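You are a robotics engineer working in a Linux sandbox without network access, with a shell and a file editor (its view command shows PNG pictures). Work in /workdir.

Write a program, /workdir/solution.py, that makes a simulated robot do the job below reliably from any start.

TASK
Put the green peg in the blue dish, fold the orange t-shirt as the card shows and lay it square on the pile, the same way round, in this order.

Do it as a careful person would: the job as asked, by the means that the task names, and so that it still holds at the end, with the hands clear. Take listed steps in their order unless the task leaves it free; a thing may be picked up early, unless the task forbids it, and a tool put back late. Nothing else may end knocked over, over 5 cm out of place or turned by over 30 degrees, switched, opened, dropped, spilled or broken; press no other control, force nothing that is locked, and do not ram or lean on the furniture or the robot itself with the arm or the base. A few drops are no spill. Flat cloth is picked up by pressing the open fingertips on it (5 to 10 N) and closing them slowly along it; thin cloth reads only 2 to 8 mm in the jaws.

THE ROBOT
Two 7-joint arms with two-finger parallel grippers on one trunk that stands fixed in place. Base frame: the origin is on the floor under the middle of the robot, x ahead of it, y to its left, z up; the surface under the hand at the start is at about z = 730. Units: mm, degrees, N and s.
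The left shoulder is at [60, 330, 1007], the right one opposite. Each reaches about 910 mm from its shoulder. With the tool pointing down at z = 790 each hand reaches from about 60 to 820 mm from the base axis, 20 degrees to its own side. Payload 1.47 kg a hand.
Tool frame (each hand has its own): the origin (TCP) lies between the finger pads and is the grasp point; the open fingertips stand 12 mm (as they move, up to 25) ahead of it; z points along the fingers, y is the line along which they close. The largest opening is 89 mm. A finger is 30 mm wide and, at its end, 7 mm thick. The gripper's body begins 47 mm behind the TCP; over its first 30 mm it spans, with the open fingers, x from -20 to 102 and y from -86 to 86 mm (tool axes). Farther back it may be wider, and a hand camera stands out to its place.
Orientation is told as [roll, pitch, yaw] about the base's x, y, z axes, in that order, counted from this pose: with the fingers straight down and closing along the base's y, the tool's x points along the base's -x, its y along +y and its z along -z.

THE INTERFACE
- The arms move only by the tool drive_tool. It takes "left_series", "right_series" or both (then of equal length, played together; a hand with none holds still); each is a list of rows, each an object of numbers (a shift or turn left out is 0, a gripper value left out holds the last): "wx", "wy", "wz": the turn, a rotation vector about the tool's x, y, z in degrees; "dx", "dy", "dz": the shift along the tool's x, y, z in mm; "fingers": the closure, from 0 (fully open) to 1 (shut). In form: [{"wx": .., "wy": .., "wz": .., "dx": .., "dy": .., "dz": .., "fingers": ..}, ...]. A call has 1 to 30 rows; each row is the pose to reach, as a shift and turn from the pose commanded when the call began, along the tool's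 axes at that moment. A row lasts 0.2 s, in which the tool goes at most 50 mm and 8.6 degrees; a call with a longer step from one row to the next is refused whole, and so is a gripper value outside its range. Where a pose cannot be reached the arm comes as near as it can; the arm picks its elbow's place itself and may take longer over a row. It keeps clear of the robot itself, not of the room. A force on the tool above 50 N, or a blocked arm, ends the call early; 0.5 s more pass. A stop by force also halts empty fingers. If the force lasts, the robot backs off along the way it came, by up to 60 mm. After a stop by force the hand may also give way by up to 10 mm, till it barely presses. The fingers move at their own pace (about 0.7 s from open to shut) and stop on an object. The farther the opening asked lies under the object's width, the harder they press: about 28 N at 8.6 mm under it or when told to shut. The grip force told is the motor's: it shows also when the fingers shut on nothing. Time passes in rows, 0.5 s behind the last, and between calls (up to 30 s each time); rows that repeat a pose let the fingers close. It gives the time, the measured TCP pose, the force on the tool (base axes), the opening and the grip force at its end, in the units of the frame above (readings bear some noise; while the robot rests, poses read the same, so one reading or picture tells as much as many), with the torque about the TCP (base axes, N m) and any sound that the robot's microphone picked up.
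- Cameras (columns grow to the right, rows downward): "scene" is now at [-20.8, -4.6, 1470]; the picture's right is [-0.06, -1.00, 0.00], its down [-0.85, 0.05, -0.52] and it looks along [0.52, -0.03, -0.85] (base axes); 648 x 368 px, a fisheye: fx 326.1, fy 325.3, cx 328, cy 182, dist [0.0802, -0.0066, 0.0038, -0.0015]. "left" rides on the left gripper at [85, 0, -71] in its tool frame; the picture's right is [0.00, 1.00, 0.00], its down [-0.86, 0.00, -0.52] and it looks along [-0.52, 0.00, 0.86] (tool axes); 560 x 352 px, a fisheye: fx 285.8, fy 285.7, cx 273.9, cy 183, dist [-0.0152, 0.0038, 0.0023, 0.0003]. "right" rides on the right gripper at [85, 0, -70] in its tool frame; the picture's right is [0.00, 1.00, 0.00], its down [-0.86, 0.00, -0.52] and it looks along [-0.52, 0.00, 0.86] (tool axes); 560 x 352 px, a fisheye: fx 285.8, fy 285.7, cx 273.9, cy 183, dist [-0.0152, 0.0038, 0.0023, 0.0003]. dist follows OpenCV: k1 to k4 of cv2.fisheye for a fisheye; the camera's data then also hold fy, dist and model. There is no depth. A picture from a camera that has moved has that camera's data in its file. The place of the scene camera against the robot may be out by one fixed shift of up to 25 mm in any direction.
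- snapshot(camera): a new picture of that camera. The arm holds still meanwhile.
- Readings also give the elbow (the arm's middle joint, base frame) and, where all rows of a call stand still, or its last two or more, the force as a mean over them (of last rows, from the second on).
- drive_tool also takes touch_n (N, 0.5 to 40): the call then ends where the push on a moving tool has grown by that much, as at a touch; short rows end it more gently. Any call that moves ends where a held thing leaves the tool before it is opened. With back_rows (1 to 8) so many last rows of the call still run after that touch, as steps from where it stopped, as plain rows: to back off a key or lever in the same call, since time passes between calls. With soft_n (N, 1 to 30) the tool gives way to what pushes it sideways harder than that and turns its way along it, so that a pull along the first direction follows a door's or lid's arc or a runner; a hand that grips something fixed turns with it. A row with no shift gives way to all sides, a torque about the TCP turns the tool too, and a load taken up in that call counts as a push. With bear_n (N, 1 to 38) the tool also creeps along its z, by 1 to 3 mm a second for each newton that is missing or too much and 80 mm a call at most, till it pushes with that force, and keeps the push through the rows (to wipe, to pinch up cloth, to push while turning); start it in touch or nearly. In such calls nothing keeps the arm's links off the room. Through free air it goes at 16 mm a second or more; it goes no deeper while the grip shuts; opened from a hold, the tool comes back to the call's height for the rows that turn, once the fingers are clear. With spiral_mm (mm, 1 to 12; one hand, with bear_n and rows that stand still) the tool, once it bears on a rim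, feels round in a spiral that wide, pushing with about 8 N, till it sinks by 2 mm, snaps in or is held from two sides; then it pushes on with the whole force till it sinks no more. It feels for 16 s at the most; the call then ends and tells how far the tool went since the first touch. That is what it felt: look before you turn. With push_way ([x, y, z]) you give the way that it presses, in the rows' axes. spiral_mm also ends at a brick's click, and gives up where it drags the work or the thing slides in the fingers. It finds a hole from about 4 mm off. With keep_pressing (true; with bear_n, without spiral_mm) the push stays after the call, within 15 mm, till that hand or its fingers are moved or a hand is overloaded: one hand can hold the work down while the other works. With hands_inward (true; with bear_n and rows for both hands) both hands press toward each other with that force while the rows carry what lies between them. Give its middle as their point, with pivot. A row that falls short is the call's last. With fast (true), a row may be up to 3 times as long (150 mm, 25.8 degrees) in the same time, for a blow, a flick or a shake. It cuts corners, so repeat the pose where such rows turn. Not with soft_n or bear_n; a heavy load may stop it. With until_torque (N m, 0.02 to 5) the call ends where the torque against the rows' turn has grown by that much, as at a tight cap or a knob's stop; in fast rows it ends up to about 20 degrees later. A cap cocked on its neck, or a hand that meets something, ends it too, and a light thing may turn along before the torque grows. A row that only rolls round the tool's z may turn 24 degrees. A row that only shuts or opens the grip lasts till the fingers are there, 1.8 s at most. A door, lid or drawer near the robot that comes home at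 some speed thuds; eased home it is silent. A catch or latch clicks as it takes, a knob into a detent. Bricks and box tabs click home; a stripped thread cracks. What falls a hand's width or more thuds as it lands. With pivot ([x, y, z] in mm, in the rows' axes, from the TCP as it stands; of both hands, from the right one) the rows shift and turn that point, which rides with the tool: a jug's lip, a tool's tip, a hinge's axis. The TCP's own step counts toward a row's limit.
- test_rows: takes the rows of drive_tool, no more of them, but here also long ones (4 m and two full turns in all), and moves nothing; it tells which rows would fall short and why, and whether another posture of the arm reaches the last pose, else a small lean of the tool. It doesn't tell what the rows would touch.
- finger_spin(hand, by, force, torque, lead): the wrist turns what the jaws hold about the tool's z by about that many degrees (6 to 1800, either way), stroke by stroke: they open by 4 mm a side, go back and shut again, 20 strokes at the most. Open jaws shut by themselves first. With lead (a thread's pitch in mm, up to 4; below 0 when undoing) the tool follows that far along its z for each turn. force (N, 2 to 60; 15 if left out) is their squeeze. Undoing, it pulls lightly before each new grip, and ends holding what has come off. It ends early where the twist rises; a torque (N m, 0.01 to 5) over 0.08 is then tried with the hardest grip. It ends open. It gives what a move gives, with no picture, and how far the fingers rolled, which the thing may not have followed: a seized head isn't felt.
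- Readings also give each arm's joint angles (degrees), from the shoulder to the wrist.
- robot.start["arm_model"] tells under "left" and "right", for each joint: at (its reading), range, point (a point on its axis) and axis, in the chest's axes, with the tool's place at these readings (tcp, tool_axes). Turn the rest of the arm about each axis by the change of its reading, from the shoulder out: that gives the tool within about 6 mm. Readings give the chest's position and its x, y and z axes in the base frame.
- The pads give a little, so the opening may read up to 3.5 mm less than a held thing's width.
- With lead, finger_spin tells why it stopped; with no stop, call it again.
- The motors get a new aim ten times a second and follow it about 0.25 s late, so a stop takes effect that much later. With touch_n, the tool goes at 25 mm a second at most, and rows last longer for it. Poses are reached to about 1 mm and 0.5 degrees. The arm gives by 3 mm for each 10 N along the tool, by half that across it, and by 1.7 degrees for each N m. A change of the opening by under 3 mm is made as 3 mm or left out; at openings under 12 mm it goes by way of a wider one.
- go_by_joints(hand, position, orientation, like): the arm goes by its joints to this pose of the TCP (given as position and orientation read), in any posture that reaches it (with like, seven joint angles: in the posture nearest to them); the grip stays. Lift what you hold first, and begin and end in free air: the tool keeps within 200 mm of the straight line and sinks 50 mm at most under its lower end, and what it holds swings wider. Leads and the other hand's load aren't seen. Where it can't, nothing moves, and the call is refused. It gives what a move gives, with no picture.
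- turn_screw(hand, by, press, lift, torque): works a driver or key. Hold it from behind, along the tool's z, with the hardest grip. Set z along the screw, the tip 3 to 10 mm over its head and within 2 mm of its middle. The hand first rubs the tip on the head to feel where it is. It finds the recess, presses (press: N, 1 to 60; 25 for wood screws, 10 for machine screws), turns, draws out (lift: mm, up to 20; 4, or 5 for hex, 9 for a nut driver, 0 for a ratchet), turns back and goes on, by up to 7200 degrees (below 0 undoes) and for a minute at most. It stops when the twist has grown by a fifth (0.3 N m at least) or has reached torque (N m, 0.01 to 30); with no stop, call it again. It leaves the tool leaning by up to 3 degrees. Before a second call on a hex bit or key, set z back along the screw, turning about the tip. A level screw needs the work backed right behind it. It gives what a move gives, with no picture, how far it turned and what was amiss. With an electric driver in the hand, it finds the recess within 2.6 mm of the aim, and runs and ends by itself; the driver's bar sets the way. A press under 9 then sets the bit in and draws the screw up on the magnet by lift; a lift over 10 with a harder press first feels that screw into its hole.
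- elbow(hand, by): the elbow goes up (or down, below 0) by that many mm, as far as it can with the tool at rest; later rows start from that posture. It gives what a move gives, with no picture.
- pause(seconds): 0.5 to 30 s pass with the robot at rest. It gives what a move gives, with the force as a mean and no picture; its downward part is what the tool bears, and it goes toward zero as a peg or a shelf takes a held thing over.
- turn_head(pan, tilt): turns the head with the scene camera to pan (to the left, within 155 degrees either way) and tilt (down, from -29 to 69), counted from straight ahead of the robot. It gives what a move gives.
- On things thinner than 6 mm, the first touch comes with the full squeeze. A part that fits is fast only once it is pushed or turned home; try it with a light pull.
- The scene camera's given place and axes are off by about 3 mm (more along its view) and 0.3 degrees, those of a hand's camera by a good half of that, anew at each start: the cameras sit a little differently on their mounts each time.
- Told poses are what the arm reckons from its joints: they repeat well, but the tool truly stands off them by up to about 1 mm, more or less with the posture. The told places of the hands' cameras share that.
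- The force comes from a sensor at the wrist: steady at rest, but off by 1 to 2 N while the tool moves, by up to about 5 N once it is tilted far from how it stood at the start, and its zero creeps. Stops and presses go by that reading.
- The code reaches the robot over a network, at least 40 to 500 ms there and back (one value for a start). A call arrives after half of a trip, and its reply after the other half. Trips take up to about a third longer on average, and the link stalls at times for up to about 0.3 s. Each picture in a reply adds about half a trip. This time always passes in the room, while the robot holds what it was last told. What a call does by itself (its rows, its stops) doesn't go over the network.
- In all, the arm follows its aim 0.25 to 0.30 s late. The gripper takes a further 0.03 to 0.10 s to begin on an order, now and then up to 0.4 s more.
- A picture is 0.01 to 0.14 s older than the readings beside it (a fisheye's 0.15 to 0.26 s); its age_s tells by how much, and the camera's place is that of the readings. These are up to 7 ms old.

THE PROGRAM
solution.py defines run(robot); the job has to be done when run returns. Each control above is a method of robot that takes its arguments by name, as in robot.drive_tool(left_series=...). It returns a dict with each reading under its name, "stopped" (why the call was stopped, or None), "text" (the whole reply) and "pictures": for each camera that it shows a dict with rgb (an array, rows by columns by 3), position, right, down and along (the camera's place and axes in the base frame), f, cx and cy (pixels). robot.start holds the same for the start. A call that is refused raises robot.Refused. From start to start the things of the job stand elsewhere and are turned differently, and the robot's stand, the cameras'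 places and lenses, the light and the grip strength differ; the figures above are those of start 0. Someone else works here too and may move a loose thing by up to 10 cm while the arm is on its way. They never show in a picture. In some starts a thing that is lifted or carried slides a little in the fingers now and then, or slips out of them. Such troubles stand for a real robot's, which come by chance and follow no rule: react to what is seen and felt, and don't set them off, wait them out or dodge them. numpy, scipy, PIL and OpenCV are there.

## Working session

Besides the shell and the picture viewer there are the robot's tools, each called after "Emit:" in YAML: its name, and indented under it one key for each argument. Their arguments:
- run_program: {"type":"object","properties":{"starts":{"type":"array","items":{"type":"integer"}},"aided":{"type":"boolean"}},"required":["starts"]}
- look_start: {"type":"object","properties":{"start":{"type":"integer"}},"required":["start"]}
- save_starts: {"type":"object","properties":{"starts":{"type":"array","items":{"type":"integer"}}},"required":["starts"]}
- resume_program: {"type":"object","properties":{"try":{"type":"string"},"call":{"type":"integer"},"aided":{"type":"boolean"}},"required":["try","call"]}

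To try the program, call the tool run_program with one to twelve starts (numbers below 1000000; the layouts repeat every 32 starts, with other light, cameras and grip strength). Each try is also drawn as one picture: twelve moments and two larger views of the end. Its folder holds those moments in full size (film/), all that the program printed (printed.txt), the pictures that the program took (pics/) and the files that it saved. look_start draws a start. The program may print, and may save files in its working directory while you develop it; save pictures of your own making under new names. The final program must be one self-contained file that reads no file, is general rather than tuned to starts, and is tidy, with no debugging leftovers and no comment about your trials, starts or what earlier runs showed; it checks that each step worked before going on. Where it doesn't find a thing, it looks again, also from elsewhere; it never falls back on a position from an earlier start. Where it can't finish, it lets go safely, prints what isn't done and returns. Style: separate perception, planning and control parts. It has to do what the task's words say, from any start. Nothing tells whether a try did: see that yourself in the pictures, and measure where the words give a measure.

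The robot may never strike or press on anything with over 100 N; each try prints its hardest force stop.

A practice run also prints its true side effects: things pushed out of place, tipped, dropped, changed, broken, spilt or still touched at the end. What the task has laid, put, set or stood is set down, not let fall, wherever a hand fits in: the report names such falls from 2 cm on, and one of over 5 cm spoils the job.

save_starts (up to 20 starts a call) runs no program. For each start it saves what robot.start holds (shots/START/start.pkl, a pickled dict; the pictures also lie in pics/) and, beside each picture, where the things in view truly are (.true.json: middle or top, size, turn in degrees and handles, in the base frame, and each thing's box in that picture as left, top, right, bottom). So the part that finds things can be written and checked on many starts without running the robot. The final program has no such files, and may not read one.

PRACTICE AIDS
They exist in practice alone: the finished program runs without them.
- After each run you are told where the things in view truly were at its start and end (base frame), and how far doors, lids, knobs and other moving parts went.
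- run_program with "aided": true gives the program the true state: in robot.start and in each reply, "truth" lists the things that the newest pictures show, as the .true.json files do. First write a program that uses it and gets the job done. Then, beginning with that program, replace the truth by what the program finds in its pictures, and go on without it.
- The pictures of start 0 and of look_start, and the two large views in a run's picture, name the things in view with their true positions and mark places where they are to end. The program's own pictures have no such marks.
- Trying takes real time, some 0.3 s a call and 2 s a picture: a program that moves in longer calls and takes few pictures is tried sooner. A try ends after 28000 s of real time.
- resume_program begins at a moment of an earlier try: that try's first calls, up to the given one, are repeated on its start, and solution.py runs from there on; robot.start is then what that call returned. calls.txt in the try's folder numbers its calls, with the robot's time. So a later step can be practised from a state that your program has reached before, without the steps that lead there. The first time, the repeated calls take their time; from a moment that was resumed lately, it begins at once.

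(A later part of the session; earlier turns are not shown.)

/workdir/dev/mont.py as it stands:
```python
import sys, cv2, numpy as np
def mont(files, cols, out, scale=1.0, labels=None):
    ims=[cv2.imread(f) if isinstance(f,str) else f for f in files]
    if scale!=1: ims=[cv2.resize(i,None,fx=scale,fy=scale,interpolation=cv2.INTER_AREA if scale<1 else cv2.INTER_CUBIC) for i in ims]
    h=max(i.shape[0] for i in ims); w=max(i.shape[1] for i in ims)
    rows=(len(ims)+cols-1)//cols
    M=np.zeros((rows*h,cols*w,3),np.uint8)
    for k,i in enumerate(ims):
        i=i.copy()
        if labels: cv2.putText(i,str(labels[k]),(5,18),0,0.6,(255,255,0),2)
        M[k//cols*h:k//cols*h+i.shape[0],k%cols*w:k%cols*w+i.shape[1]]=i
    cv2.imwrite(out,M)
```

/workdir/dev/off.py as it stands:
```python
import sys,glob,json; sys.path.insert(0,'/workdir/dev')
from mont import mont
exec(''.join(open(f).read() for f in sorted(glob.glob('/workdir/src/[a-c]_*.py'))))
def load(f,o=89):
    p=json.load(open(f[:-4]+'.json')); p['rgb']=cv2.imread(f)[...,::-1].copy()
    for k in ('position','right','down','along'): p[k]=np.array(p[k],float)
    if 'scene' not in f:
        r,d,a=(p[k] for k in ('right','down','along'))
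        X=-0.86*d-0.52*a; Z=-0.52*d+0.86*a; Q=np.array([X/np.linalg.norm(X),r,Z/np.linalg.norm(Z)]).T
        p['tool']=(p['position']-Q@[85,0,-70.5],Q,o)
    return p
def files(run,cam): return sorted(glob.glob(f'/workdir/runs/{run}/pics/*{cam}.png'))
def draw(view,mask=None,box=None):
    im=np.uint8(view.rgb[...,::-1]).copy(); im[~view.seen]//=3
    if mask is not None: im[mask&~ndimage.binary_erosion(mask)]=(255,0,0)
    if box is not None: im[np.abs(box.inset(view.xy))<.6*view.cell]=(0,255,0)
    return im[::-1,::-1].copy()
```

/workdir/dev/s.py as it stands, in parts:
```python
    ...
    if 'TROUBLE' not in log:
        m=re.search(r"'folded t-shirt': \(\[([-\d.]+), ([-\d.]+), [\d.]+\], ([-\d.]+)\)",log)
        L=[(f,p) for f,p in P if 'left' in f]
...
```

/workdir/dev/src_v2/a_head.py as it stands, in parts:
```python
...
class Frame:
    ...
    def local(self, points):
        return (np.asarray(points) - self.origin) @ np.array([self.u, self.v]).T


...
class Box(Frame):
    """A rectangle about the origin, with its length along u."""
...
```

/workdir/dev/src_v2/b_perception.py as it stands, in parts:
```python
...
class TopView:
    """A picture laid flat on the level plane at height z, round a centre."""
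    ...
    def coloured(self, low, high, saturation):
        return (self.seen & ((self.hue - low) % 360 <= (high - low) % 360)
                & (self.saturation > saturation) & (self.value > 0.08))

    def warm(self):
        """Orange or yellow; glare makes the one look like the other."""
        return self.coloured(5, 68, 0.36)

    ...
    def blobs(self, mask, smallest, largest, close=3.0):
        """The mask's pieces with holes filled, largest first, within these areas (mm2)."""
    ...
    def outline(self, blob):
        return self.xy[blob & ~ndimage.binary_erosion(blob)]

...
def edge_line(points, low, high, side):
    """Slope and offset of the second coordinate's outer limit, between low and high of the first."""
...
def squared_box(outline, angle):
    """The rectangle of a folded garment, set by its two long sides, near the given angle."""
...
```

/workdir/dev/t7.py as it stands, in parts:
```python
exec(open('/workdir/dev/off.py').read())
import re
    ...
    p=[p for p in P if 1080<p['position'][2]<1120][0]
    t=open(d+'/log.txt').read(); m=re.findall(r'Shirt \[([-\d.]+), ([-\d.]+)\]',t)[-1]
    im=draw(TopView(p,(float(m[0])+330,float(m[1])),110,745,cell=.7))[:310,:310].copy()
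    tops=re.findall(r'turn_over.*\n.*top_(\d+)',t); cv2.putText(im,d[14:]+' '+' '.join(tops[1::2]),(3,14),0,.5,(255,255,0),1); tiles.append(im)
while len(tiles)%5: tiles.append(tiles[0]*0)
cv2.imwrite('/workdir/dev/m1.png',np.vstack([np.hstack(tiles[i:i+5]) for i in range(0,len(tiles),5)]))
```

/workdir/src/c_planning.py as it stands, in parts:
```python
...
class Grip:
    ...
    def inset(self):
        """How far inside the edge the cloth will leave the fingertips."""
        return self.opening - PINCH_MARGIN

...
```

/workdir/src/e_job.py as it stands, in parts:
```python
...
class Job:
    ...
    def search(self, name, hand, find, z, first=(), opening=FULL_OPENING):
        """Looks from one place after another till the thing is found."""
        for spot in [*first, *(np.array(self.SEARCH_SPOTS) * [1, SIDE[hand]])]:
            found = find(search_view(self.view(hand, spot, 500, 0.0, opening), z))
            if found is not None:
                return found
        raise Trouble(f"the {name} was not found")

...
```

Emit:
run_program:
  starts: [1,2,3,4,5,8,9,10]
  aided: true

```text
start 1: the program ran to its end; ended at 438 s after 195 calls; force stops 0; side effects: none; picture: runs/016_start1/film.png
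truly, at the start (base frame, mm): green peg middle [323.0, 105.0, 738.0], turned -3.0 degrees; kid dish top [727.0, 225.0, 735.0], turned -90.0 degrees; orange t-shirt middle [536.0, -115.0, 732.0], its own corners (two of the hem, then the upper outer ends) [[305.0, -282.0, 732.0], [305.0, 51.0, 732.0], [651.0, 137.0, 733.0], [651.0, -367.0, 733.0]], the middle of its top edge [739.0, -115.0, 732.0], 100% lying open; folded t-shirt middle [465.0, 264.0, 761.0], turned -105.0 degrees; folded t-shirt middle [461.0, 256.0, 740.0], turned -108.0 degrees; teal mailer right inner wall middle [406.0, 427.0, 731.0], turned to -0.0 degrees (shut 90.0, open 0.0); teal mailer right wall top middle [406.0, 459.0, 731.0], turned to -0.0 degrees (shut 90.0, open 0.0); blue dish middle [727.0, 225.0, 744.0], turned -90.0 degrees; teal mailer right outer wall middle [406.0, 492.0, 731.0], turned to -0.0 degrees (shut 90.0, open 0.0); teal mailer right back ear middle [486.0, 503.0, 731.0], turned to 0.0 degrees (shut 90.0, open 0.0); teal mailer right front ear middle [326.0, 503.0, 731.0], turned to -0.0 degrees (shut 90.0, open 0.0)
truly, at the end (base frame, mm): green peg middle [729.0, 229.0, 743.0], turned 91.0 degrees; kid dish top [727.0, 225.0, 735.0], turned -90.0 degrees; orange t-shirt middle [456.0, 265.0, 783.0], its own corners (two of the hem, then the upper outer ends) [[568.0, 258.0, 781.0], [548.0, 206.0, 781.0], [497.0, 315.0, 787.0], [458.0, 205.0, 781.0]], the middle of its top edge [562.0, 228.0, 781.0], 27% lying open; teal mailer right lid wing middle [567.0, 512.0, 731.0], turned to 0.0 degrees (shut 90.0, open 0.0); teal mailer right back ear middle [486.0, 503.0, 731.0], turned to 0.0 degrees (shut 90.0, open 0.0); teal mailer lid middle [566.0, 605.0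, 731.0], turned to -0.0 degrees (shut 90.0, open 0.0); teal mailer back wall middle [487.0, 605.0, 731.0], turned to -0.0 degrees (shut 90.0, open 0.0); teal mailer right outer wall middle [406.0, 492.0, 731.0], turned to -0.0 degrees (shut 90.0, open 0.0); teal mailer tuck flap middle [642.0, 605.0, 731.0], turned to -0.0 degrees (shut 90.0, open 0.0); teal mailer right wall top middle [406.0, 459.0, 731.0], turned to -0.0 degrees (shut 90.0, open 0.0); teal mailer middle [406.0, 605.0, 731.0], turned -90.0 degrees; teal mailer right inner wall middle [406.0, 427.0, 731.0], turned to -0.0 degrees (shut 90.0, open 0.0); teal mailer left lid wing middle [567.0, 698.0, 731.0], turned to 0.0 degrees (shut 90.0, open 0.0); teal mailer left back ear middle [486.0, 707.0, 731.0], turned to 0.0 degrees (shut 90.0, open 0.0); teal mailer right front ear middle [326.0, 503.0, 731.0], turned to -0.0 degrees (shut 90.0, open 0.0); teal mailer front wall middle [325.0, 605.0, 731.0], turned to 0.0 degrees (shut 90.0, open 0.0)
truly, parts that move: teal mailer right inner wall turns from 90 (shut) to 0 (open) degrees: -0 at the start, -0 to -0 on the way, -0 at the end; teal mailer right wall top turns from 90 (shut) to 0 (open) degrees: -0 at the start, -0 to -0 on the way, -0 at the end; teal mailer right outer wall turns from 90 (shut) to 0 (open) degrees: -0 at the start, -0 to -0 on the way, -0 at the end; teal mailer right back ear turns from 90 (shut) to 0 (open) degrees: 0 at the start, 0 to 0 on the way, 0 at the end; teal mailer right front ear turns from 90 (shut) to 0 (open) degrees: -0 at the start, -0 to -0 on the way, -0 at the end; teal mailer right lid wing turns from 90 (shut) to 0 (open) degrees: 0 at the start, 0 to 0 on the way, 0 at the end; teal mailer lid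 turns from 90 (shut) to 0 (open) degrees: -0 at the start, -0 to -0 on the way, -0 at the end; teal mailer back wall turns from 90 (shut) to 0 (open) degrees: -0 at the start, -0 to -0 on the way, -0 at the end
PEG the peg could not be gripped

start 2: the program ran to its end; ended at 361 s after 176 calls; force stops 0; side effects: none; picture: runs/016_start2/film.png
truly, at the start (base frame, mm): green peg middle [474.0, 86.0, 738.0], turned -27.0 degrees; kid dish top [727.0, 225.0, 735.0], turned -90.0 degrees; orange t-shirt middle [536.0, -115.0, 732.0], its own corners (two of the hem, then the upper outer ends) [[304.0, -282.0, 732.0], [305.0, 51.0, 732.0], [651.0, 137.0, 733.0], [651.0, -368.0, 733.0]], the middle of its top edge [739.0, -115.0, 732.0], 100% lying open; folded t-shirt middle [450.0, 251.0, 761.0], turned -82.0 degrees; folded t-shirt middle [452.0, 248.0, 740.0], turned -85.0 degrees; teal mailer right inner wall middle [406.0, 427.0, 731.0], turned to -0.0 degrees (shut 90.0, open 0.0); teal mailer right wall top middle [406.0, 459.0, 731.0], turned to -0.0 degrees (shut 90.0, open 0.0); folding card middle [854.0, -200.0, 845.0], turned -92.0 degrees; teal mailer right outer wall middle [406.0, 492.0, 731.0], turned to -0.0 degrees (shut 90.0, open 0.0); blue dish middle [727.0, 225.0, 744.0], turned -90.0 degrees; teal mailer right back ear middle [486.0, 502.0, 731.0], turned to 0.0 degrees (shut 90.0, open 0.0); teal mailer right front ear middle [327.0, 503.0, 731.0], turned to -0.0 degrees (shut 90.0, open 0.0)
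truly, at the end (base frame, mm): green peg middle [729.0, 224.0, 743.0], turned 90.0 degrees; kid dish top [727.0, 225.0, 735.0], turned -90.0 degrees; orange t-shirt middle [444.0, 248.0, 784.0], its own corners (two of the hem, then the upper outer ends) [[553.0, 306.0, 778.0], [557.0, 214.0, 780.0], [466.0, 313.0, 790.0], [480.0, 201.0, 783.0]], the middle of its top edge [551.0, 257.0, 780.0], 26% lying open; teal mailer right outer wall middle [406.0, 492.0, 731.0], turned to -0.0 degrees (shut 90.0, open 0.0); teal mailer right wall top middle [406.0, 459.0, 731.0], turned to -0.0 degrees (shut 90.0, open 0.0); teal mailer right back ear middle [486.0, 502.0, 731.0], turned to 0.0 degrees (shut 90.0, open 0.0); teal mailer right front ear middle [327.0, 503.0, 731.0], turned to -0.0 degrees (shut 90.0, open 0.0); teal mailer right inner wall middle [406.0, 427.0, 731.0], turned to -0.0 degrees (shut 90.0, open 0.0); teal mailer middle [406.0, 605.0, 731.0], turned -90.0 degrees; teal mailer back wall middle [487.0, 605.0, 731.0], turned to -0.0 degrees (shut 90.0, open 0.0); teal mailer front wall middle [325.0, 605.0, 731.0], turned to 0.0 degrees (shut 90.0, open 0.0); teal mailer right lid wing middle [567.0, 511.0, 731.0], turned to 0.0 degrees (shut 90.0, open 0.0); teal mailer lid middle [567.0, 605.0, 731.0], turned to -0.0 degrees (shut 90.0, open 0.0); teal mailer left outer wall middle [406.0, 718.0, 731.0], turned to -0.0 degrees (shut 90.0, open 0.0); teal mailer left wall top middle [406.0, 751.0, 731.0], turned to -0.0 degrees (shut 90.0, open 0.0); teal mailer left lid wing middle [567.0, 698.0, 731.0], turned to 0.0 degrees (shut 90.0, open 0.0)
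truly, parts that move: teal mailer right inner wall turns from 90 (shut) to 0 (open) degrees: -0 at the start, -0 to -0 on the way, -0 at the end; teal mailer right wall top turns from 90 (shut) to 0 (open) degrees: -0 at the start, -0 to -0 on the way, -0 at the end; teal mailer right outer wall turns from 90 (shut) to 0 (open) degrees: -0 at the start, -0 to -0 on the way, -0 at the end; teal mailer right back ear turns from 90 (shut) to 0 (open) degrees: 0 at the start, 0 to 0 on the way, 0 at the end; teal mailer right front ear turns from 90 (shut) to 0 (open) degrees: -0 at the start, -0 to -0 on the way, -0 at the end; teal mailer right lid wing turns from 90 (shut) to 0 (open) degrees: 0 at the start, 0 to 0 on the way, 0 at the end; teal mailer lid turns from 90 (shut) to 0 (open) degrees: -0 at the start, -0 to -0 on the way, -0 at the end; teal mailer back wall turns from 90 (shut) to 0 (open) degrees: -0 at the start, -0 to -0 on the way, -0 at the end

start 3: the program ran to its end; ended at 312 s after 164 calls; force stops 0; side effects: none; picture: runs/016_start3/film.png
truly, at the start (base frame, mm): green peg middle [322.0, 33.0, 738.0], turned 22.0 degrees; kid dish top [677.0, 175.0, 735.0], turned -90.0 degrees; orange t-shirt middle [486.0, -165.0, 732.0], its own corners (two of the hem, then the upper outer ends) [[254.0, -332.0, 732.0], [255.0, 1.0, 732.0], [601.0, 87.0, 733.0], [601.0, -418.0, 733.0]], the middle of its top edge [689.0, -165.0, 732.0], 100% lying open; folded t-shirt middle [429.0, 224.0, 761.0], turned -72.0 degrees; folded t-shirt middle [431.0, 220.0, 740.0], turned -75.0 degrees; blue dish middle [677.0, 175.0, 744.0], turned -90.0 degrees; teal mailer right inner wall middle [356.0, 377.0, 731.0], turned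 to -0.0 degrees (shut 90.0, open 0.0); teal mailer right wall top middle [356.0, 409.0, 731.0], turned to -0.0 degrees (shut 90.0, open 0.0); teal mailer right back ear middle [436.0, 452.0, 731.0], turned to 0.0 degrees (shut 90.0, open 0.0); teal mailer right outer wall middle [356.0, 442.0, 731.0], turned to -0.0 degrees (shut 90.0, open 0.0)
truly, at the end (base frame, mm): green peg middle [676.0, 175.0, 743.0], turned 91.0 degrees; kid dish top [677.0, 175.0, 735.0], turned -90.0 degrees; orange t-shirt middle [417.0, 228.0, 783.0], its own corners (two of the hem, then the upper outer ends) [[499.0, 331.0, 778.0], [532.0, 224.0, 781.0], [431.0, 273.0, 785.0], [457.0, 182.0, 784.0]], the middle of its top edge [526.0, 259.0, 780.0], 28% lying open; teal mailer right outer wall middle [356.0, 442.0, 731.0], turned to -0.0 degrees (shut 90.0, open 0.0); teal mailer right front ear middle [277.0, 453.0, 731.0], turned to -0.0 degrees (shut 90.0, open 0.0); teal mailer right wall top middle [356.0, 409.0, 731.0], turned to -0.0 degrees (shut 90.0, open 0.0); teal mailer middle [356.0, 555.0, 731.0], turned -90.0 degrees; teal mailer right back ear middle [436.0, 452.0, 731.0], turned to 0.0 degrees (shut 90.0, open 0.0); teal mailer right inner wall middle [356.0, 377.0, 731.0], turned to -0.0 degrees (shut 90.0, open 0.0); teal mailer front wall middle [275.0, 555.0, 731.0], turned to 0.0 degrees (shut 90.0, open 0.0); teal mailer back wall middle [437.0, 555.0, 731.0], turned to -0.0 degrees (shut 90.0, open 0.0); teal mailer right lid wing middle [517.0, 461.0, 731.0], turned to 0.0 degrees (shut 90.0, open 0.0); teal mailer left outer wall middle [356.0, 668.0, 731.0], turned to -0.0 degrees (shut 90.0, open 0.0); teal mailer lid middle [517.0, 555.0, 731.0], turned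 to -0.0 degrees (shut 90.0, open 0.0); teal mailer left lid wing middle [517.0, 648.0, 731.0], turned to 0.0 degrees (shut 90.0, open 0.0); folded t-shirt middle [429.0, 224.0, 761.0], turned -72.0 degrees
truly, parts that move: teal mailer right inner wall turns from 90 (shut) to 0 (open) degrees: -0 at the start, -0 to -0 on the way, -0 at the end; teal mailer right wall top turns from 90 (shut) to 0 (open) degrees: -0 at the start, -0 to -0 on the way, -0 at the end; teal mailer right back ear turns from 90 (shut) to 0 (open) degrees: 0 at the start, 0 to 0 on the way, 0 at the end; teal mailer right outer wall turns from 90 (shut) to 0 (open) degrees: -0 at the start, -0 to -0 on the way, -0 at the end; teal mailer right lid wing turns from 90 (shut) to 0 (open) degrees: 0 at the start, 0 to 0 on the way, 0 at the end; teal mailer lid turns from 90 (shut) to 0 (open) degrees: -0 at the start, -0 to -0 on the way, -0 at the end; teal mailer back wall turns from 90 (shut) to 0 (open) degrees: -0 at the start, -0 to -0 on the way, -0 at the end; teal mailer right front ear turns from 90 (shut) to 0 (open) degrees: -0 at the start, -0 to -0 on the way, -0 at the end

start 4: the program ran to its end; ended at 298 s after 165 calls; force stops 0; side effects: none; picture: runs/016_start4/film.png
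truly, at the start (base frame, mm): green peg middle [317.0, 24.0, 738.0], turned 13.0 degrees; kid dish top [677.0, 125.0, 735.0], turned -90.0 degrees; orange t-shirt middle [486.0, -215.0, 732.0], its own corners (two of the hem, then the upper outer ends) [[255.0, -382.0, 732.0], [255.0, -49.0, 732.0], [601.0, 37.0, 733.0], [601.0, -467.0, 733.0]], the middle of its top edge [689.0, -215.0, 732.0], 100% lying open; blue dish middle [677.0, 125.0, 744.0], turned -90.0 degrees; folded t-shirt middle [401.0, 199.0, 761.0], turned -76.0 degrees; folded t-shirt middle [403.0, 197.0, 740.0], turned -78.0 degrees; felt pen middle [761.0, 271.0, 737.0], turned 86.0 degrees; folding card middle [803.0, -304.0, 845.0], turned -89.0 degrees; teal mailer right lid wing middle [517.0, 412.0, 731.0], turned to 0.0 degrees (shut 90.0, open 0.0); felt pen cap middle [817.0, 267.0, 737.0], turned 86.0 degrees; teal mailer right inner wall middle [356.0, 327.0, 731.0], turned to -0.0 degrees (shut 90.0, open 0.0); teal mailer right back ear middle [436.0, 403.0, 731.0], turned to 0.0 degrees (shut 90.0, open 0.0); teal mailer right wall top middle [356.0, 359.0, 731.0], turned to -0.0 degrees (shut 90.0, open 0.0); teal mailer right outer wall middle [356.0, 392.0, 731.0], turned to -0.0 degrees (shut 90.0, open 0.0); teal mailer tuck flap middle [592.0, 505.0, 731.0], turned to -0.0 degrees (shut 90.0, open 0.0); teal mailer lid middle [516.0, 505.0, 731.0], turned to -0.0 degrees (shut 90.0, open 0.0)
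truly, at the end (base frame, mm): green peg middle [679.0, 126.0, 743.0], turned 89.0 degrees; kid dish top [677.0, 125.0, 735.0], turned -90.0 degrees; orange t-shirt middle [394.0, 202.0, 783.0], its own corners (two of the hem, then the upper outer ends) [[477.0, 263.0, 780.0], [510.0, 185.0, 776.0], [413.0, 269.0, 785.0], [448.0, 166.0, 783.0]], the middle of its top edge [493.0, 250.0, 778.0], 27% lying open; teal mailer middle [356.0, 505.0, 731.0], turned -90.0 degrees; teal mailer right outer wall middle [356.0, 392.0, 731.0], turned to -0.0 degrees (shut 90.0, open 0.0); teal mailer right front ear middle [276.0, 403.0, 731.0], turned to -0.0 degrees (shut 90.0, open 0.0); teal mailer front wall middle [275.0, 505.0, 731.0], turned to 0.0 degrees (shut 90.0, open 0.0); teal mailer right wall top middle [356.0, 359.0, 731.0], turned to -0.0 degrees (shut 90.0, open 0.0); teal mailer right back ear middle [436.0, 403.0, 731.0], turned to 0.0 degrees (shut 90.0, open 0.0); teal mailer back wall middle [437.0, 505.0, 731.0], turned to -0.0 degrees (shut 90.0, open 0.0); teal mailer right inner wall middle [356.0, 327.0, 731.0], turned to -0.0 degrees (shut 90.0, open 0.0); teal mailer left outer wall middle [356.0, 618.0, 731.0], turned to -0.0 degrees (shut 90.0, open 0.0); teal mailer left back ear middle [436.0, 607.0, 731.0], turned to 0.0 degrees (shut 90.0, open 0.0); teal mailer right lid wing middle [517.0, 412.0, 731.0], turned to 0.0 degrees (shut 90.0, open 0.0); teal mailer lid middle [516.0, 505.0, 731.0], turned to -0.0 degrees (shut 90.0, open 0.0); teal mailer left inner wall middle [356.0, 683.0, 731.0], turned to -0.0 degrees (shut 90.0, open 0.0)
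truly, parts that move: teal mailer right lid wing turns from 90 (shut) to 0 (open) degrees: 0 at the start, 0 to 0 on the way, 0 at the end; teal mailer right inner wall turns from 90 (shut) to 0 (open) degrees: -0 at the start, -0 to -0 on the way, -0 at the end; teal mailer right back ear turns from 90 (shut) to 0 (open) degrees: 0 at the start, 0 to 0 on the way, 0 at the end; teal mailer right wall top turns from 90 (shut) to 0 (open) degrees: -0 at the start, -0 to -0 on the way, -0 at the end; teal mailer right outer wall turns from 90 (shut) to 0 (open) degrees: -0 at the start, -0 to -0 on the way, -0 at the end; teal mailer tuck flap turns from 90 (shut) to 0 (open) degrees: -0 at the start, -0 to -0 on the way, -0 at the end; teal mailer lid turns from 90 (shut) to 0 (open) degrees: -0 at the start, -0 to -0 on the way, -0 at the end; teal mailer right front ear turns from 90 (shut) to 0 (open) degrees: -0 at the start, -0 to -0 on the way, -0 at the end

start 5: the program ran to its end; ended at 295 s after 164 calls; force stops 0; side effects: none; picture: runs/016_start5/film.png
truly, at the start (base frame, mm): green peg middle [327.0, 39.0, 738.0], turned -6.0 degrees; kid dish top [677.0, 175.0, 735.0], turned -90.0 degrees; orange t-shirt middle [486.0, -165.0, 732.0], its own corners (two of the hem, then the upper outer ends) [[254.0, -332.0, 732.0], [255.0, 1.0, 732.0], [601.0, 87.0, 733.0], [601.0, -418.0, 733.0]], the middle of its top edge [689.0, -165.0, 732.0], 100% lying open; folded t-shirt middle [422.0, 241.0, 761.0], turned -90.0 degrees; folded t-shirt middle [421.0, 232.0, 740.0], turned -92.0 degrees; blue dish middle [677.0, 175.0, 744.0], turned -90.0 degrees; teal mailer right inner wall middle [356.0, 377.0, 731.0], turned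 to -0.0 degrees (shut 90.0, open 0.0); teal mailer right wall top middle [356.0, 409.0, 731.0], turned to -0.0 degrees (shut 90.0, open 0.0); teal mailer right back ear middle [436.0, 452.0, 731.0], turned to 0.0 degrees (shut 90.0, open 0.0); teal mailer right outer wall middle [356.0, 442.0, 731.0], turned to -0.0 degrees (shut 90.0, open 0.0); teal mailer right lid wing middle [517.0, 461.0, 731.0], turned to 0.0 degrees (shut 90.0, open 0.0); teal mailer right front ear middle [277.0, 453.0, 731.0], turned to -0.0 degrees (shut 90.0, open 0.0)
truly, at the end (base frame, mm): green peg middle [676.0, 174.0, 743.0], turned 90.0 degrees; kid dish top [677.0, 175.0, 735.0], turned -90.0 degrees; orange t-shirt middle [417.0, 241.0, 785.0], its own corners (two of the hem, then the upper outer ends) [[524.0, 276.0, 777.0], [527.0, 201.0, 779.0], [446.0, 288.0, 788.0], [447.0, 191.0, 782.0]], the middle of its top edge [522.0, 250.0, 779.0], 25% lying open; teal mailer back wall middle [437.0, 555.0, 731.0], turned to -0.0 degrees (shut 90.0, open 0.0); teal mailer right back ear middle [436.0, 452.0, 731.0], turned to 0.0 degrees (shut 90.0, open 0.0); teal mailer middle [356.0, 555.0, 731.0], turned -90.0 degrees; teal mailer right outer wall middle [356.0, 442.0, 731.0], turned to -0.0 degrees (shut 90.0, open 0.0); teal mailer right wall top middle [356.0, 409.0, 731.0], turned to -0.0 degrees (shut 90.0, open 0.0); teal mailer right lid wing middle [517.0, 461.0, 731.0], turned to 0.0 degrees (shut 90.0, open 0.0); teal mailer lid middle [517.0, 555.0, 731.0], turned to -0.0 degrees (shut 90.0, open 0.0); teal mailer right inner wall middle [356.0, 377.0, 731.0], turned to -0.0 degrees (shut 90.0, open 0.0); teal mailer front wall middle [275.0, 555.0, 731.0], turned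 to 0.0 degrees (shut 90.0, open 0.0); teal mailer right front ear middle [277.0, 453.0, 731.0], turned to -0.0 degrees (shut 90.0, open 0.0); teal mailer left back ear middle [436.0, 657.0, 731.0], turned to 0.0 degrees (shut 90.0, open 0.0); teal mailer left lid wing middle [517.0, 648.0, 731.0], turned to 0.0 degrees (shut 90.0, open 0.0); teal mailer tuck flap middle [592.0, 555.0, 731.0], turned to -0.0 degrees (shut 90.0, open 0.0)
truly, parts that move: teal mailer right inner wall turns from 90 (shut) to 0 (open) degrees: -0 at the start, -0 to -0 on the way, -0 at the end; teal mailer right wall top turns from 90 (shut) to 0 (open) degrees: -0 at the start, -0 to -0 on the way, -0 at the end; teal mailer right back ear turns from 90 (shut) to 0 (open) degrees: 0 at the start, 0 to 0 on the way, 0 at the end; teal mailer right outer wall turns from 90 (shut) to 0 (open) degrees: -0 at the start, -0 to -0 on the way, -0 at the end; teal mailer right lid wing turns from 90 (shut) to 0 (open) degrees: 0 at the start, 0 to 0 on the way, 0 at the end; teal mailer right front ear turns from 90 (shut) to 0 (open) degrees: -0 at the start, -0 to -0 on the way, -0 at the end; teal mailer lid turns from 90 (shut) to 0 (open) degrees: -0 at the start, -0 to -0 on the way, -0 at the end; teal mailer back wall turns from 90 (shut) to 0 (open) degrees: -0 at the start, -0 to -0 on the way, -0 at the end

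start 8: the program ran to its end; ended at 325 s after 176 calls; force stops 0; side effects: none; picture: runs/016_start8/film.png
truly, at the start (base frame, mm): green peg middle [442.0, 103.0, 738.0], turned -24.0 degrees; kid dish top [727.0, 225.0, 735.0], turned -90.0 degrees; orange t-shirt middle [536.0, -115.0, 732.0], its own corners (two of the hem, then the upper outer ends) [[305.0, -282.0, 732.0], [305.0, 51.0, 732.0], [651.0, 137.0, 733.0], [651.0, -367.0, 733.0]], the middle of its top edge [739.0, -115.0, 732.0], 100% lying open; folded t-shirt middle [464.0, 288.0, 761.0], turned -95.0 degrees; folded t-shirt middle [462.0, 275.0, 740.0], turned -98.0 degrees; teal mailer right inner wall middle [406.0, 427.0, 731.0], turned to -0.0 degrees (shut 90.0, open 0.0); folding card middle [867.0, -202.0, 845.0], turned -90.0 degrees; blue dish middle [727.0, 225.0, 744.0], turned -90.0 degrees; teal mailer right wall top middle [406.0, 459.0, 731.0], turned to -0.0 degrees (shut 90.0, open 0.0); teal mailer right outer wall middle [406.0, 492.0, 731.0], turned to -0.0 degrees (shut 90.0, open 0.0)
truly, at the end (base frame, mm): green peg middle [729.0, 226.0, 743.0], turned 90.0 degrees; kid dish top [727.0, 225.0, 735.0], turned -90.0 degrees; orange t-shirt middle [459.0, 302.0, 784.0], its own corners (two of the hem, then the upper outer ends) [[570.0, 338.0, 779.0], [564.0, 271.0, 781.0], [484.0, 356.0, 786.0], [483.0, 244.0, 785.0]], the middle of its top edge [570.0, 299.0, 780.0], 26% lying open; teal mailer back wall middle [487.0, 605.0, 731.0], turned to -0.0 degrees (shut 90.0, open 0.0); teal mailer right back ear middle [486.0, 503.0, 731.0], turned to 0.0 degrees (shut 90.0, open 0.0); teal mailer middle [406.0, 605.0, 731.0],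 turned -90.0 degrees; teal mailer right lid wing middle [567.0, 512.0, 731.0], turned to 0.0 degrees (shut 90.0, open 0.0); teal mailer lid middle [566.0, 605.0, 731.0], turned to -0.0 degrees (shut 90.0, open 0.0); teal mailer right outer wall middle [406.0, 492.0, 731.0], turned to -0.0 degrees (shut 90.0, open 0.0); teal mailer right wall top middle [406.0, 459.0, 731.0], turned to -0.0 degrees (shut 90.0, open 0.0); teal mailer left back ear middle [486.0, 707.0, 731.0], turned to 0.0 degrees (shut 90.0, open 0.0); teal mailer right inner wall middle [406.0, 427.0, 731.0], turned to -0.0 degrees (shut 90.0, open 0.0); teal mailer left lid wing middle [567.0, 698.0, 731.0], turned to 0.0 degrees (shut 90.0, open 0.0); teal mailer tuck flap middle [642.0, 605.0, 731.0], turned to -0.0 degrees (shut 90.0, open 0.0); teal mailer front wall middle [325.0, 605.0, 731.0], turned to 0.0 degrees (shut 90.0, open 0.0); teal mailer right front ear middle [326.0, 503.0, 731.0], turned to -0.0 degrees (shut 90.0, open 0.0)
truly, parts that move: teal mailer right inner wall turns from 90 (shut) to 0 (open) degrees: -0 at the start, -0 to -0 on the way, -0 at the end; teal mailer right wall top turns from 90 (shut) to 0 (open) degrees: -0 at the start, -0 to -0 on the way, -0 at the end; teal mailer right outer wall turns from 90 (shut) to 0 (open) degrees: -0 at the start, -0 to -0 on the way, -0 at the end; teal mailer right lid wing turns from 90 (shut) to 0 (open) degrees: 0 at the start, 0 to 0 on the way, 0 at the end; teal mailer right back ear turns from 90 (shut) to 0 (open) degrees: 0 at the start, 0 to 0 on the way, 0 at the end; teal mailer lid turns from 90 (shut) to 0 (open) degrees: -0 at the start, -0 to -0 on the way, -0 at the end; teal mailer back wall turns from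 90 (shut) to 0 (open) degrees: -0 at the start, -0 to -0 on the way, -0 at the end; teal mailer tuck flap turns from 90 (shut) to 0 (open) degrees: -0 at the start, -0 to -0 on the way, -0 at the end

start 9: the program ran to its end; ended at 296 s after 164 calls; force stops 0; side effects: none; picture: runs/016_start9/film.png
truly, at the start (base frame, mm): green peg middle [282.0, 92.0, 738.0], turned 14.0 degrees; kid dish top [677.0, 225.0, 735.0], turned -90.0 degrees; orange t-shirt middle [486.0, -115.0, 732.0], its own corners (two of the hem, then the upper outer ends) [[254.0, -282.0, 732.0], [255.0, 51.0, 732.0], [601.0, 137.0, 733.0], [601.0, -368.0, 733.0]], the middle of its top edge [689.0, -115.0, 732.0], 100% lying open; folded t-shirt middle [469.0, 299.0, 761.0], turned -94.0 degrees; folded t-shirt middle [467.0, 288.0, 740.0], turned -96.0 degrees; blue dish middle [677.0, 225.0, 744.0], turned -90.0 degrees; teal mailer right inner wall middle [356.0, 427.0, 731.0], turned to -0.0 degrees (shut 90.0, open 0.0); teal mailer right wall top middle [356.0, 459.0, 731.0], turned to -0.0 degrees (shut 90.0, open 0.0); felt pen middle [761.0, 371.0, 737.0], turned 86.0 degrees; teal mailer right back ear middle [436.0, 502.0, 731.0], turned to 0.0 degrees (shut 90.0, open 0.0); teal mailer right lid wing middle [517.0, 511.0, 731.0], turned to 0.0 degrees (shut 90.0, open 0.0); teal mailer right outer wall middle [356.0, 492.0, 731.0], turned to -0.0 degrees (shut 90.0, open 0.0); felt pen cap middle [817.0, 367.0, 737.0], turned 86.0 degrees; teal mailer right front ear middle [277.0, 503.0, 731.0], turned to -0.0 degrees (shut 90.0, open 0.0)
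truly, at the end (base frame, mm): green peg middle [677.0, 224.0, 743.0], turned 90.0 degrees; kid dish top [677.0, 225.0, 735.0], turned -90.0 degrees; orange t-shirt middle [460.0, 302.0, 784.0], its own corners (two of the hem, then the upper outer ends) [[568.0, 350.0, 780.0], [565.0, 245.0, 779.0], [498.0, 343.0, 791.0], [490.0, 261.0, 780.0]], the middle of its top edge [570.0, 293.0, 778.0], 28% lying open; teal mailer lid middle [517.0, 605.0, 731.0], turned to -0.0 degrees (shut 90.0, open 0.0); teal mailer back wall middle [437.0, 605.0, 731.0], turned to -0.0 degrees (shut 90.0, open 0.0); teal mailer right lid wing middle [517.0, 511.0, 731.0], turned to 0.0 degrees (shut 90.0, open 0.0); teal mailer right back ear middle [436.0, 502.0, 731.0], turned to 0.0 degrees (shut 90.0, open 0.0); teal mailer tuck flap middle [592.0, 605.0, 731.0], turned to -0.0 degrees (shut 90.0, open 0.0); teal mailer middle [356.0, 605.0, 731.0], turned -90.0 degrees; teal mailer left lid wing middle [517.0, 698.0, 731.0], turned to 0.0 degrees (shut 90.0, open 0.0); teal mailer right outer wall middle [356.0, 492.0, 731.0], turned to -0.0 degrees (shut 90.0, open 0.0); teal mailer left back ear middle [436.0, 707.0, 731.0], turned to 0.0 degrees (shut 90.0, open 0.0); teal mailer right wall top middle [356.0, 459.0, 731.0], turned to -0.0 degrees (shut 90.0, open 0.0); teal mailer right inner wall middle [356.0, 427.0, 731.0], turned to -0.0 degrees (shut 90.0, open 0.0); teal mailer front wall middle [275.0, 605.0, 731.0], turned to 0.0 degrees (shut 90.0, open 0.0); teal mailer right front ear middle [277.0, 503.0, 731.0], turned to -0.0 degrees (shut 90.0, open 0.0)
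truly, parts that move: teal mailer right inner wall turns from 90 (shut) to 0 (open) degrees: -0 at the start, -0 to -0 on the way, -0 at the end; teal mailer right wall top turns from 90 (shut) to 0 (open) degrees: -0 at the start, -0 to -0 on the way, -0 at the end; teal mailer right back ear turns from 90 (shut) to 0 (open) degrees: 0 at the start, 0 to 0 on the way, 0 at the end; teal mailer right lid wing turns from 90 (shut) to 0 (open) degrees: 0 at the start, 0 to 0 on the way, 0 at the end; teal mailer right outer wall turns from 90 (shut) to 0 (open) degrees: -0 at the start, -0 to -0 on the way, -0 at the end; teal mailer right front ear turns from 90 (shut) to 0 (open) degrees: -0 at the start, -0 to -0 on the way, -0 at the end; teal mailer tuck flap turns from 90 (shut) to 0 (open) degrees: -0 at the start, -0 to -0 on the way, -0 at the end; teal mailer lid turns from 90 (shut) to 0 (open) degrees: -0 at the start, -0 to -0 on the way, -0 at the end

start 10: the program ran to its end; ended at 330 s after 176 calls; force stops 0; side effects: none; picture: runs/016_start10/film.png
truly, at the start (base frame, mm): green peg middle [447.0, 50.0, 738.0], turned 24.0 degrees; kid dish top [727.0, 175.0, 735.0], turned -90.0 degrees; orange t-shirt middle [536.0, -165.0, 732.0], its own corners (two of the hem, then the upper outer ends) [[304.0, -332.0, 732.0], [305.0, 1.0, 732.0], [651.0, 87.0, 733.0], [651.0, -418.0, 733.0]], the middle of its top edge [739.0, -165.0, 732.0], 100% lying open; folded t-shirt middle [479.0, 257.0, 761.0], turned -63.0 degrees; folded t-shirt middle [481.0, 246.0, 740.0], turned -65.0 degrees; blue dish middle [727.0, 175.0, 744.0], turned -90.0 degrees; teal mailer right inner wall middle [406.0, 377.0, 731.0], turned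 to -0.0 degrees (shut 90.0, open 0.0); folding card middle [863.0, -204.0, 845.0], turned -91.0 degrees; teal mailer right wall top middle [406.0, 409.0, 731.0], turned to -0.0 degrees (shut 90.0, open 0.0); teal mailer right outer wall middle [406.0, 442.0, 731.0], turned to -0.0 degrees (shut 90.0, open 0.0); teal mailer right back ear middle [486.0, 452.0, 731.0], turned to 0.0 degrees (shut 90.0, open 0.0)
truly, at the end (base frame, mm): green peg middle [727.0, 175.0, 743.0], turned 90.0 degrees; kid dish top [727.0, 175.0, 735.0], turned -90.0 degrees; orange t-shirt middle [473.0, 254.0, 784.0], its own corners (two of the hem, then the upper outer ends) [[546.0, 342.0, 779.0], [591.0, 261.0, 778.0], [481.0, 320.0, 786.0], [518.0, 227.0, 783.0]], the middle of its top edge [571.0, 309.0, 776.0], 27% lying open; teal mailer right front ear middle [327.0, 453.0, 731.0], turned to -0.0 degrees (shut 90.0, open 0.0); teal mailer right outer wall middle [406.0, 442.0, 731.0], turned to -0.0 degrees (shut 90.0, open 0.0); teal mailer front wall middle [325.0, 555.0, 731.0], turned to 0.0 degrees (shut 90.0, open 0.0); teal mailer middle [406.0, 555.0, 731.0], turned -90.0 degrees; teal mailer right wall top middle [406.0, 409.0, 731.0], turned to -0.0 degrees (shut 90.0, open 0.0); teal mailer right inner wall middle [406.0, 377.0, 731.0], turned to -0.0 degrees (shut 90.0, open 0.0); teal mailer right back ear middle [486.0, 452.0, 731.0], turned to 0.0 degrees (shut 90.0, open 0.0); teal mailer back wall middle [487.0, 555.0, 731.0], turned to -0.0 degrees (shut 90.0, open 0.0); teal mailer left front ear middle [327.0, 657.0, 731.0], turned to -0.0 degrees (shut 90.0, open 0.0); teal mailer left outer wall middle [406.0, 668.0, 731.0], turned to -0.0 degrees (shut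 90.0, open 0.0); teal mailer left back ear middle [486.0, 657.0, 731.0], turned to 0.0 degrees (shut 90.0, open 0.0); teal mailer right lid wing middle [567.0, 461.0, 731.0], turned to 0.0 degrees (shut 90.0, open 0.0); teal mailer lid middle [567.0, 555.0, 731.0], turned to -0.0 degrees (shut 90.0, open 0.0)
truly, parts that move: teal mailer right inner wall turns from 90 (shut) to 0 (open) degrees: -0 at the start, -0 to -0 on the way, -0 at the end; teal mailer right wall top turns from 90 (shut) to 0 (open) degrees: -0 at the start, -0 to -0 on the way, -0 at the end; teal mailer right outer wall turns from 90 (shut) to 0 (open) degrees: -0 at the start, -0 to -0 on the way, -0 at the end; teal mailer right back ear turns from 90 (shut) to 0 (open) degrees: 0 at the start, 0 to 0 on the way, 0 at the end; teal mailer right lid wing turns from 90 (shut) to 0 (open) degrees: 0 at the start, 0 to 0 on the way, 0 at the end; teal mailer back wall turns from 90 (shut) to 0 (open) degrees: -0 at the start, -0 to -0 on the way, -0 at the end; teal mailer lid turns from 90 (shut) to 0 (open) degrees: -0 at the start, -0 to -0 on the way, -0 at the end; teal mailer right front ear turns from 90 (shut) to 0 (open) degrees: -0 at the start, -0 to -0 on the way, -0 at the end
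```

```bash
cd /workdir && cat > dev/f.py <<'E'
# final-state numbers and sheet
exec(open('/workdir/dev/off.py').read())
import re,os
tiles=[]
for d in sorted(sum([glob.glob('/workdir/runs/'+a+'*') for a in sys.argv[1].split(',')],[]),key=lambda d:(d.split('_')[0],int(re.search(r'start(\d+)',d)[1]))):
    log=open(d+'/log.txt').read(); name=os.path.basename(d)
    if re.search(r'^TROUBLE',log,re.M): print(name,'TROUBLE'); continue
    m=re.search(r"'folded t-shirt': \(\[([-\d.]+), ([-\d.]+), [\d.]+\], ([-\d.]+)\)",log)
    true=Box(np.array([float(m[1]),float(m[2])]),float(m[3])+90,229,189)
    L=sorted(glob.glob(d+'/pics/*left.png')); top=load(L[-2])
    v=TopView(top,true.origin,160,787,cell=.75)
    h=np.median(v.hue[v.warm()&(true.inset(v.xy)>20)])
    blob=v.blobs(v.coloured(0,h+11,.36),15000,1e5)[0]; out=v.outline(blob); loc=true.local(out)
    b=squared_box(out,true.angle); bl=b.local(out)
    e=[loc[:,0].min()+114.5,loc[:,0].max()-114.5,loc[:,1].max()-94.5,loc[:,1].min()+94.5]
    w=[np.polyval(edge_line(bl,-90,90,s),[-85,85])*s for s in (1,-1)]
    tz=re.findall(r'top_(\d+)',log)[-1]; nk=true.local(np.array(eval(re.findall(r'neck(\[[^\]]*\])',log)[-1])[:2],float))
    pk=re.findall(r'squared_box Box \S+ \S+ a(\S+) (\d+x\d+)',log[log.index('===== turn_round'):])
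    print(f"{name:12} near{e[0]:+4.0f} far{e[1]:+4.0f} left{e[2]:+4.0f} right{e[3]:+4.0f} size {b.length:.0f}x{b.width:.0f} wn{w[0][0]+w[1][0]:.0f} wf{w[0][1]+w[1][1]:.0f} off{np.round(true.local(b.origin))} da{b.angle-true.angle:+.1f} out{-b.inset(out).min():.0f} top{tz} neck{np.round(nk)} pk{[p[1] for p in pk[:2]]}")
    im=draw(v,None,true); c=im.shape[0]/2
    im=cv2.warpAffine(im,cv2.getRotationMatrix2D((c,c),-true.angle,1),im.shape[:2])[int(c)-185:int(c)+185,int(c)-160:int(c)+160]
    s=cv2.rotate(cv2.imread(L[-1]),cv2.ROTATE_180)[90:200,170:390]
    t=np.vstack([im,cv2.resize(s,(320,160),interpolation=cv2.INTER_CUBIC)]).copy(); cv2.putText(t,name,(3,14),0,.5,(255,255,0),1); tiles.append(t)
n=int(os.environ.get('C',4))
while len(tiles)%n: tiles.append(tiles[0]*0)
cv2.imwrite('/workdir/dev/m1.png',np.vstack([np.hstack(tiles[i:i+n]) for i in range(0,len(tiles),n)]))
E
python3 dev/f.py 015 >/dev/null; python3 dev/f.py 015; python3 dev/f.py 016; sed -n '/===== peg/,/PEGTROUBLE/p' runs/016_start1/log.txt | cut -c1-190 | tail -22; for s in 2 8 10; do echo "# $s"; sed -n '/===== measure/,/===== fold_left/p' runs/016_start$s/log.txt | grep "> \|=====" | cut -c1-100; done
```

```text
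015_start0   near  +4 far  -4 left -13 right  -9 size 221x176 wn167 wf186 off[  0. -11.] da-0.6 out5 top810 neck[94. -7.] pk['219x174', '216x173']
015_start6   near  +1 far  -2 left  -3 right -13 size 226x187 wn172 wf202 off[-1. -8.] da+0.4 out7 top808 neck[99. -7.] pk['221x186', '219x184']
015_start11  near  +6 far  -1 left  -6 right  -6 size 222x181 wn173 wf189 off[ 4. -6.] da-1.2 out6 top803 neck[104.  -9.] pk['221x178', '219x177']
015_start16  near  +7 far  +4 left  +7 right -15 size 230x198 wn184 wf212 off[ 5. -7.] da+2.1 out7 top805 neck[103.  -7.] pk['227x181', '222x180']
016_start1   near  +7 far  +6 left  -2 right  -4 size 222x179 wn176 wf182 off[ 6. -2.] da-3.8 out2 top803 neck[103. -10.] pk['220x183', '217x180']
016_start2   near  +8 far  +1 left  -4 right -12 size 220x183 wn172 wf194 off[ 5. -3.] da-2.0 out9 top807 neck[101.  -8.] pk['220x179', '215x178']
016_start3   near  +3 far  +1 left +13 right  +7 size 227x186 wn179 wf193 off[0. 7.] da+2.0 out5 top801 neck[103.   3.] pk['216x180', '215x178']
016_start4   near  +3 far  +9 left +16 right  +2 size 228x187 wn167 wf206 off[7. 4.] da+4.9 out9 top809 neck[102.  27.] pk['218x178', '219x176']
016_start5   near  +9 far  +0 left  +4 right  +2 size 219x179 wn169 wf190 off[3. 0.] da+2.7 out7 top804 neck[100.   9.] pk['217x175', '213x174']
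016_start8   near  +8 far +10 left +16 right +19 size 224x175 wn170 wf180 off[ 8. 15.] da+4.6 out2 top804 neck[105.  20.] pk['222x177', '218x177']
016_start9   near  +3 far  +3 left  +9 right  -2 size 226x191 wn179 wf201 off[3. 1.] da+2.1 out4 top806 neck[101.   1.] pk['216x180', '213x179']
016_start10  near  +6 far  +6 left  +2 right  -6 size 228x185 wn171 wf199 off[ 6. -1.] da+0.7 out8 top804 neck[106.   5.] pk['215x180', '213x178']
===== peg
14 travel/view* t=24.1 w=29 | L [608.9,263.9,1111.6] ln[-6,-2] F[0,0,0] o88.7 g0 J[-12,33,35,47,-15,111,-166]
15 travel/view t=25.7 w=31 | L [608.7,263.8,1111.8] ln[-6,-1] F[0,0,0] o88.7 g0 J[-12,33,35,47,-15,111,-165]
17 snap left 
   > find_dish Box [725.0, 222.0] a-90.0 128x102 
18 travel/view* t=30.8 w=36 | L [725.0,271.2,930.3] ln[0,-19] F[0,0,0] o88.7 g0 J[-14,45,22,59,4,78,-89]
19 travel/view t=32.2 w=38 | L [725.1,271.2,911.7] ln[0,-19] F[0,0,0] o88.7 g0 J[-15,45,22,62,4,75,-90]
21 snap left 
   > find_dish Box [729.0, 224.5] a-90.0 129x100 
22 travel/view t=36.5 w=43 | L [725.3,271.3,931.0] ln[0,0] F[0,0,0] o88.7 g0 J[-3,45,15,55,-11,81,-80]
23 travel/view* t=39.2 w=46 | L [469.2,200.0,1111.3] ln[-19,0] F[0,0,0] o88.7 g0 J[-12,12,32,74,0,113,-160]
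24 travel/view t=40.7 w=47 | L [469.3,200.2,1111.3] ln[-19,0] F[0,0,0] o88.7 g0 J[-12,13,32,74,0,113,-160]
26 snap left 
   > find_peg Box [322.8, 103.4] a-3.1 78x22 
27 travel/take_peg* t=45.8 w=54 | L [322.6,103.1,930.1] ln[0,0] F[0,0,0] o88.7 g0 J[50,-24,-9,142,-4,62,-139]
28 travel/take_peg t=47.7 w=55 | L [323.0,103.6,825.1] ln[0,0] F[0,0,0] o41.7 g0 J[50,-13,-10,152,-3,41,-140]
30 snap left 
   > find_peg None 
PEGTROUBLE the peg could not be gripped
# 2
===== measure_pile
   > squared_box Box [446.4, 248.8] a8.4 217x175 
   > find_pile Box [446.4, 248.8] a8.4 217x175 
   > top_height 764.0 
   > squared_box Box [449.2, 249.6] a8.7 222x180 
   > find_pile Box [449.2, 249.6] a8.7 222x180 
===== peg
   > find_dish Box [724.0, 223.0] a-90.0 130x104 
   > find_dish Box [728.0, 224.0] a-90.0 130x100 
   > find_peg Box [473.3, 85.4] a-27.4 80x24 
   > find_peg Box [473.9, 86.5] a-27.2 85x22 
   > dish_is_at True 
   > find_dish Box [728.0, 224.0] a-90.0 130x100 
   > find_peg Box [729.4, 223.1] a-90.0 80x21 
===== fold_left_side
# 8
===== measure_pile
   > squared_box Box [463.6, 287.0] a-5.4 215x174 
   > find_pile Box [463.6, 287.0] a-5.4 215x174 
   > top_height 762.0 
   > squared_box Box [464.9, 291.4] a-4.3 223x179 
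   > find_pile Box [464.9, 291.4] a-4.3 223x179 
===== peg
   > find_dish Box [727.0, 224.0] a-90.0 128x106 
   > find_dish Box [728.0, 227.5] a-90.0 129x100 
   > find_peg Box [443.0, 103.7] a-24.3 79x24 
   > find_peg Box [443.5, 102.2] a-24.7 85x22 
   > dish_is_at True 
   > find_dish Box [728.0, 227.0] a-90.0 129x100 
   > find_peg Box [729.9, 228.6] a-89.6 80x21 
===== fold_left_side
# 10
===== measure_pile
   > squared_box Box [473.3, 254.5] a28.2 217x175 
   > find_pile Box [473.3, 254.5] a28.2 217x175 
   > top_height 766.0 
   > squared_box Box [479.0, 255.1] a28.7 223x179 
   > find_pile Box [479.0, 255.1] a28.7 223x179 
===== peg
   > find_dish Box [721.0, 173.0] a-90.0 130x106 
   > find_dish Box [727.0, 173.0] a-90.0 132x102 
   > find_peg Box [443.1, 48.4] a24.6 81x24 
   > find_peg Box [445.3, 49.3] a23.5 86x22 
   > dish_is_at True 
   > find_dish Box [726.5, 172.5] a-90.0 131x101 
   > find_peg Box [727.0, 172.6] a89.8 81x21 
===== fold_left_side
```

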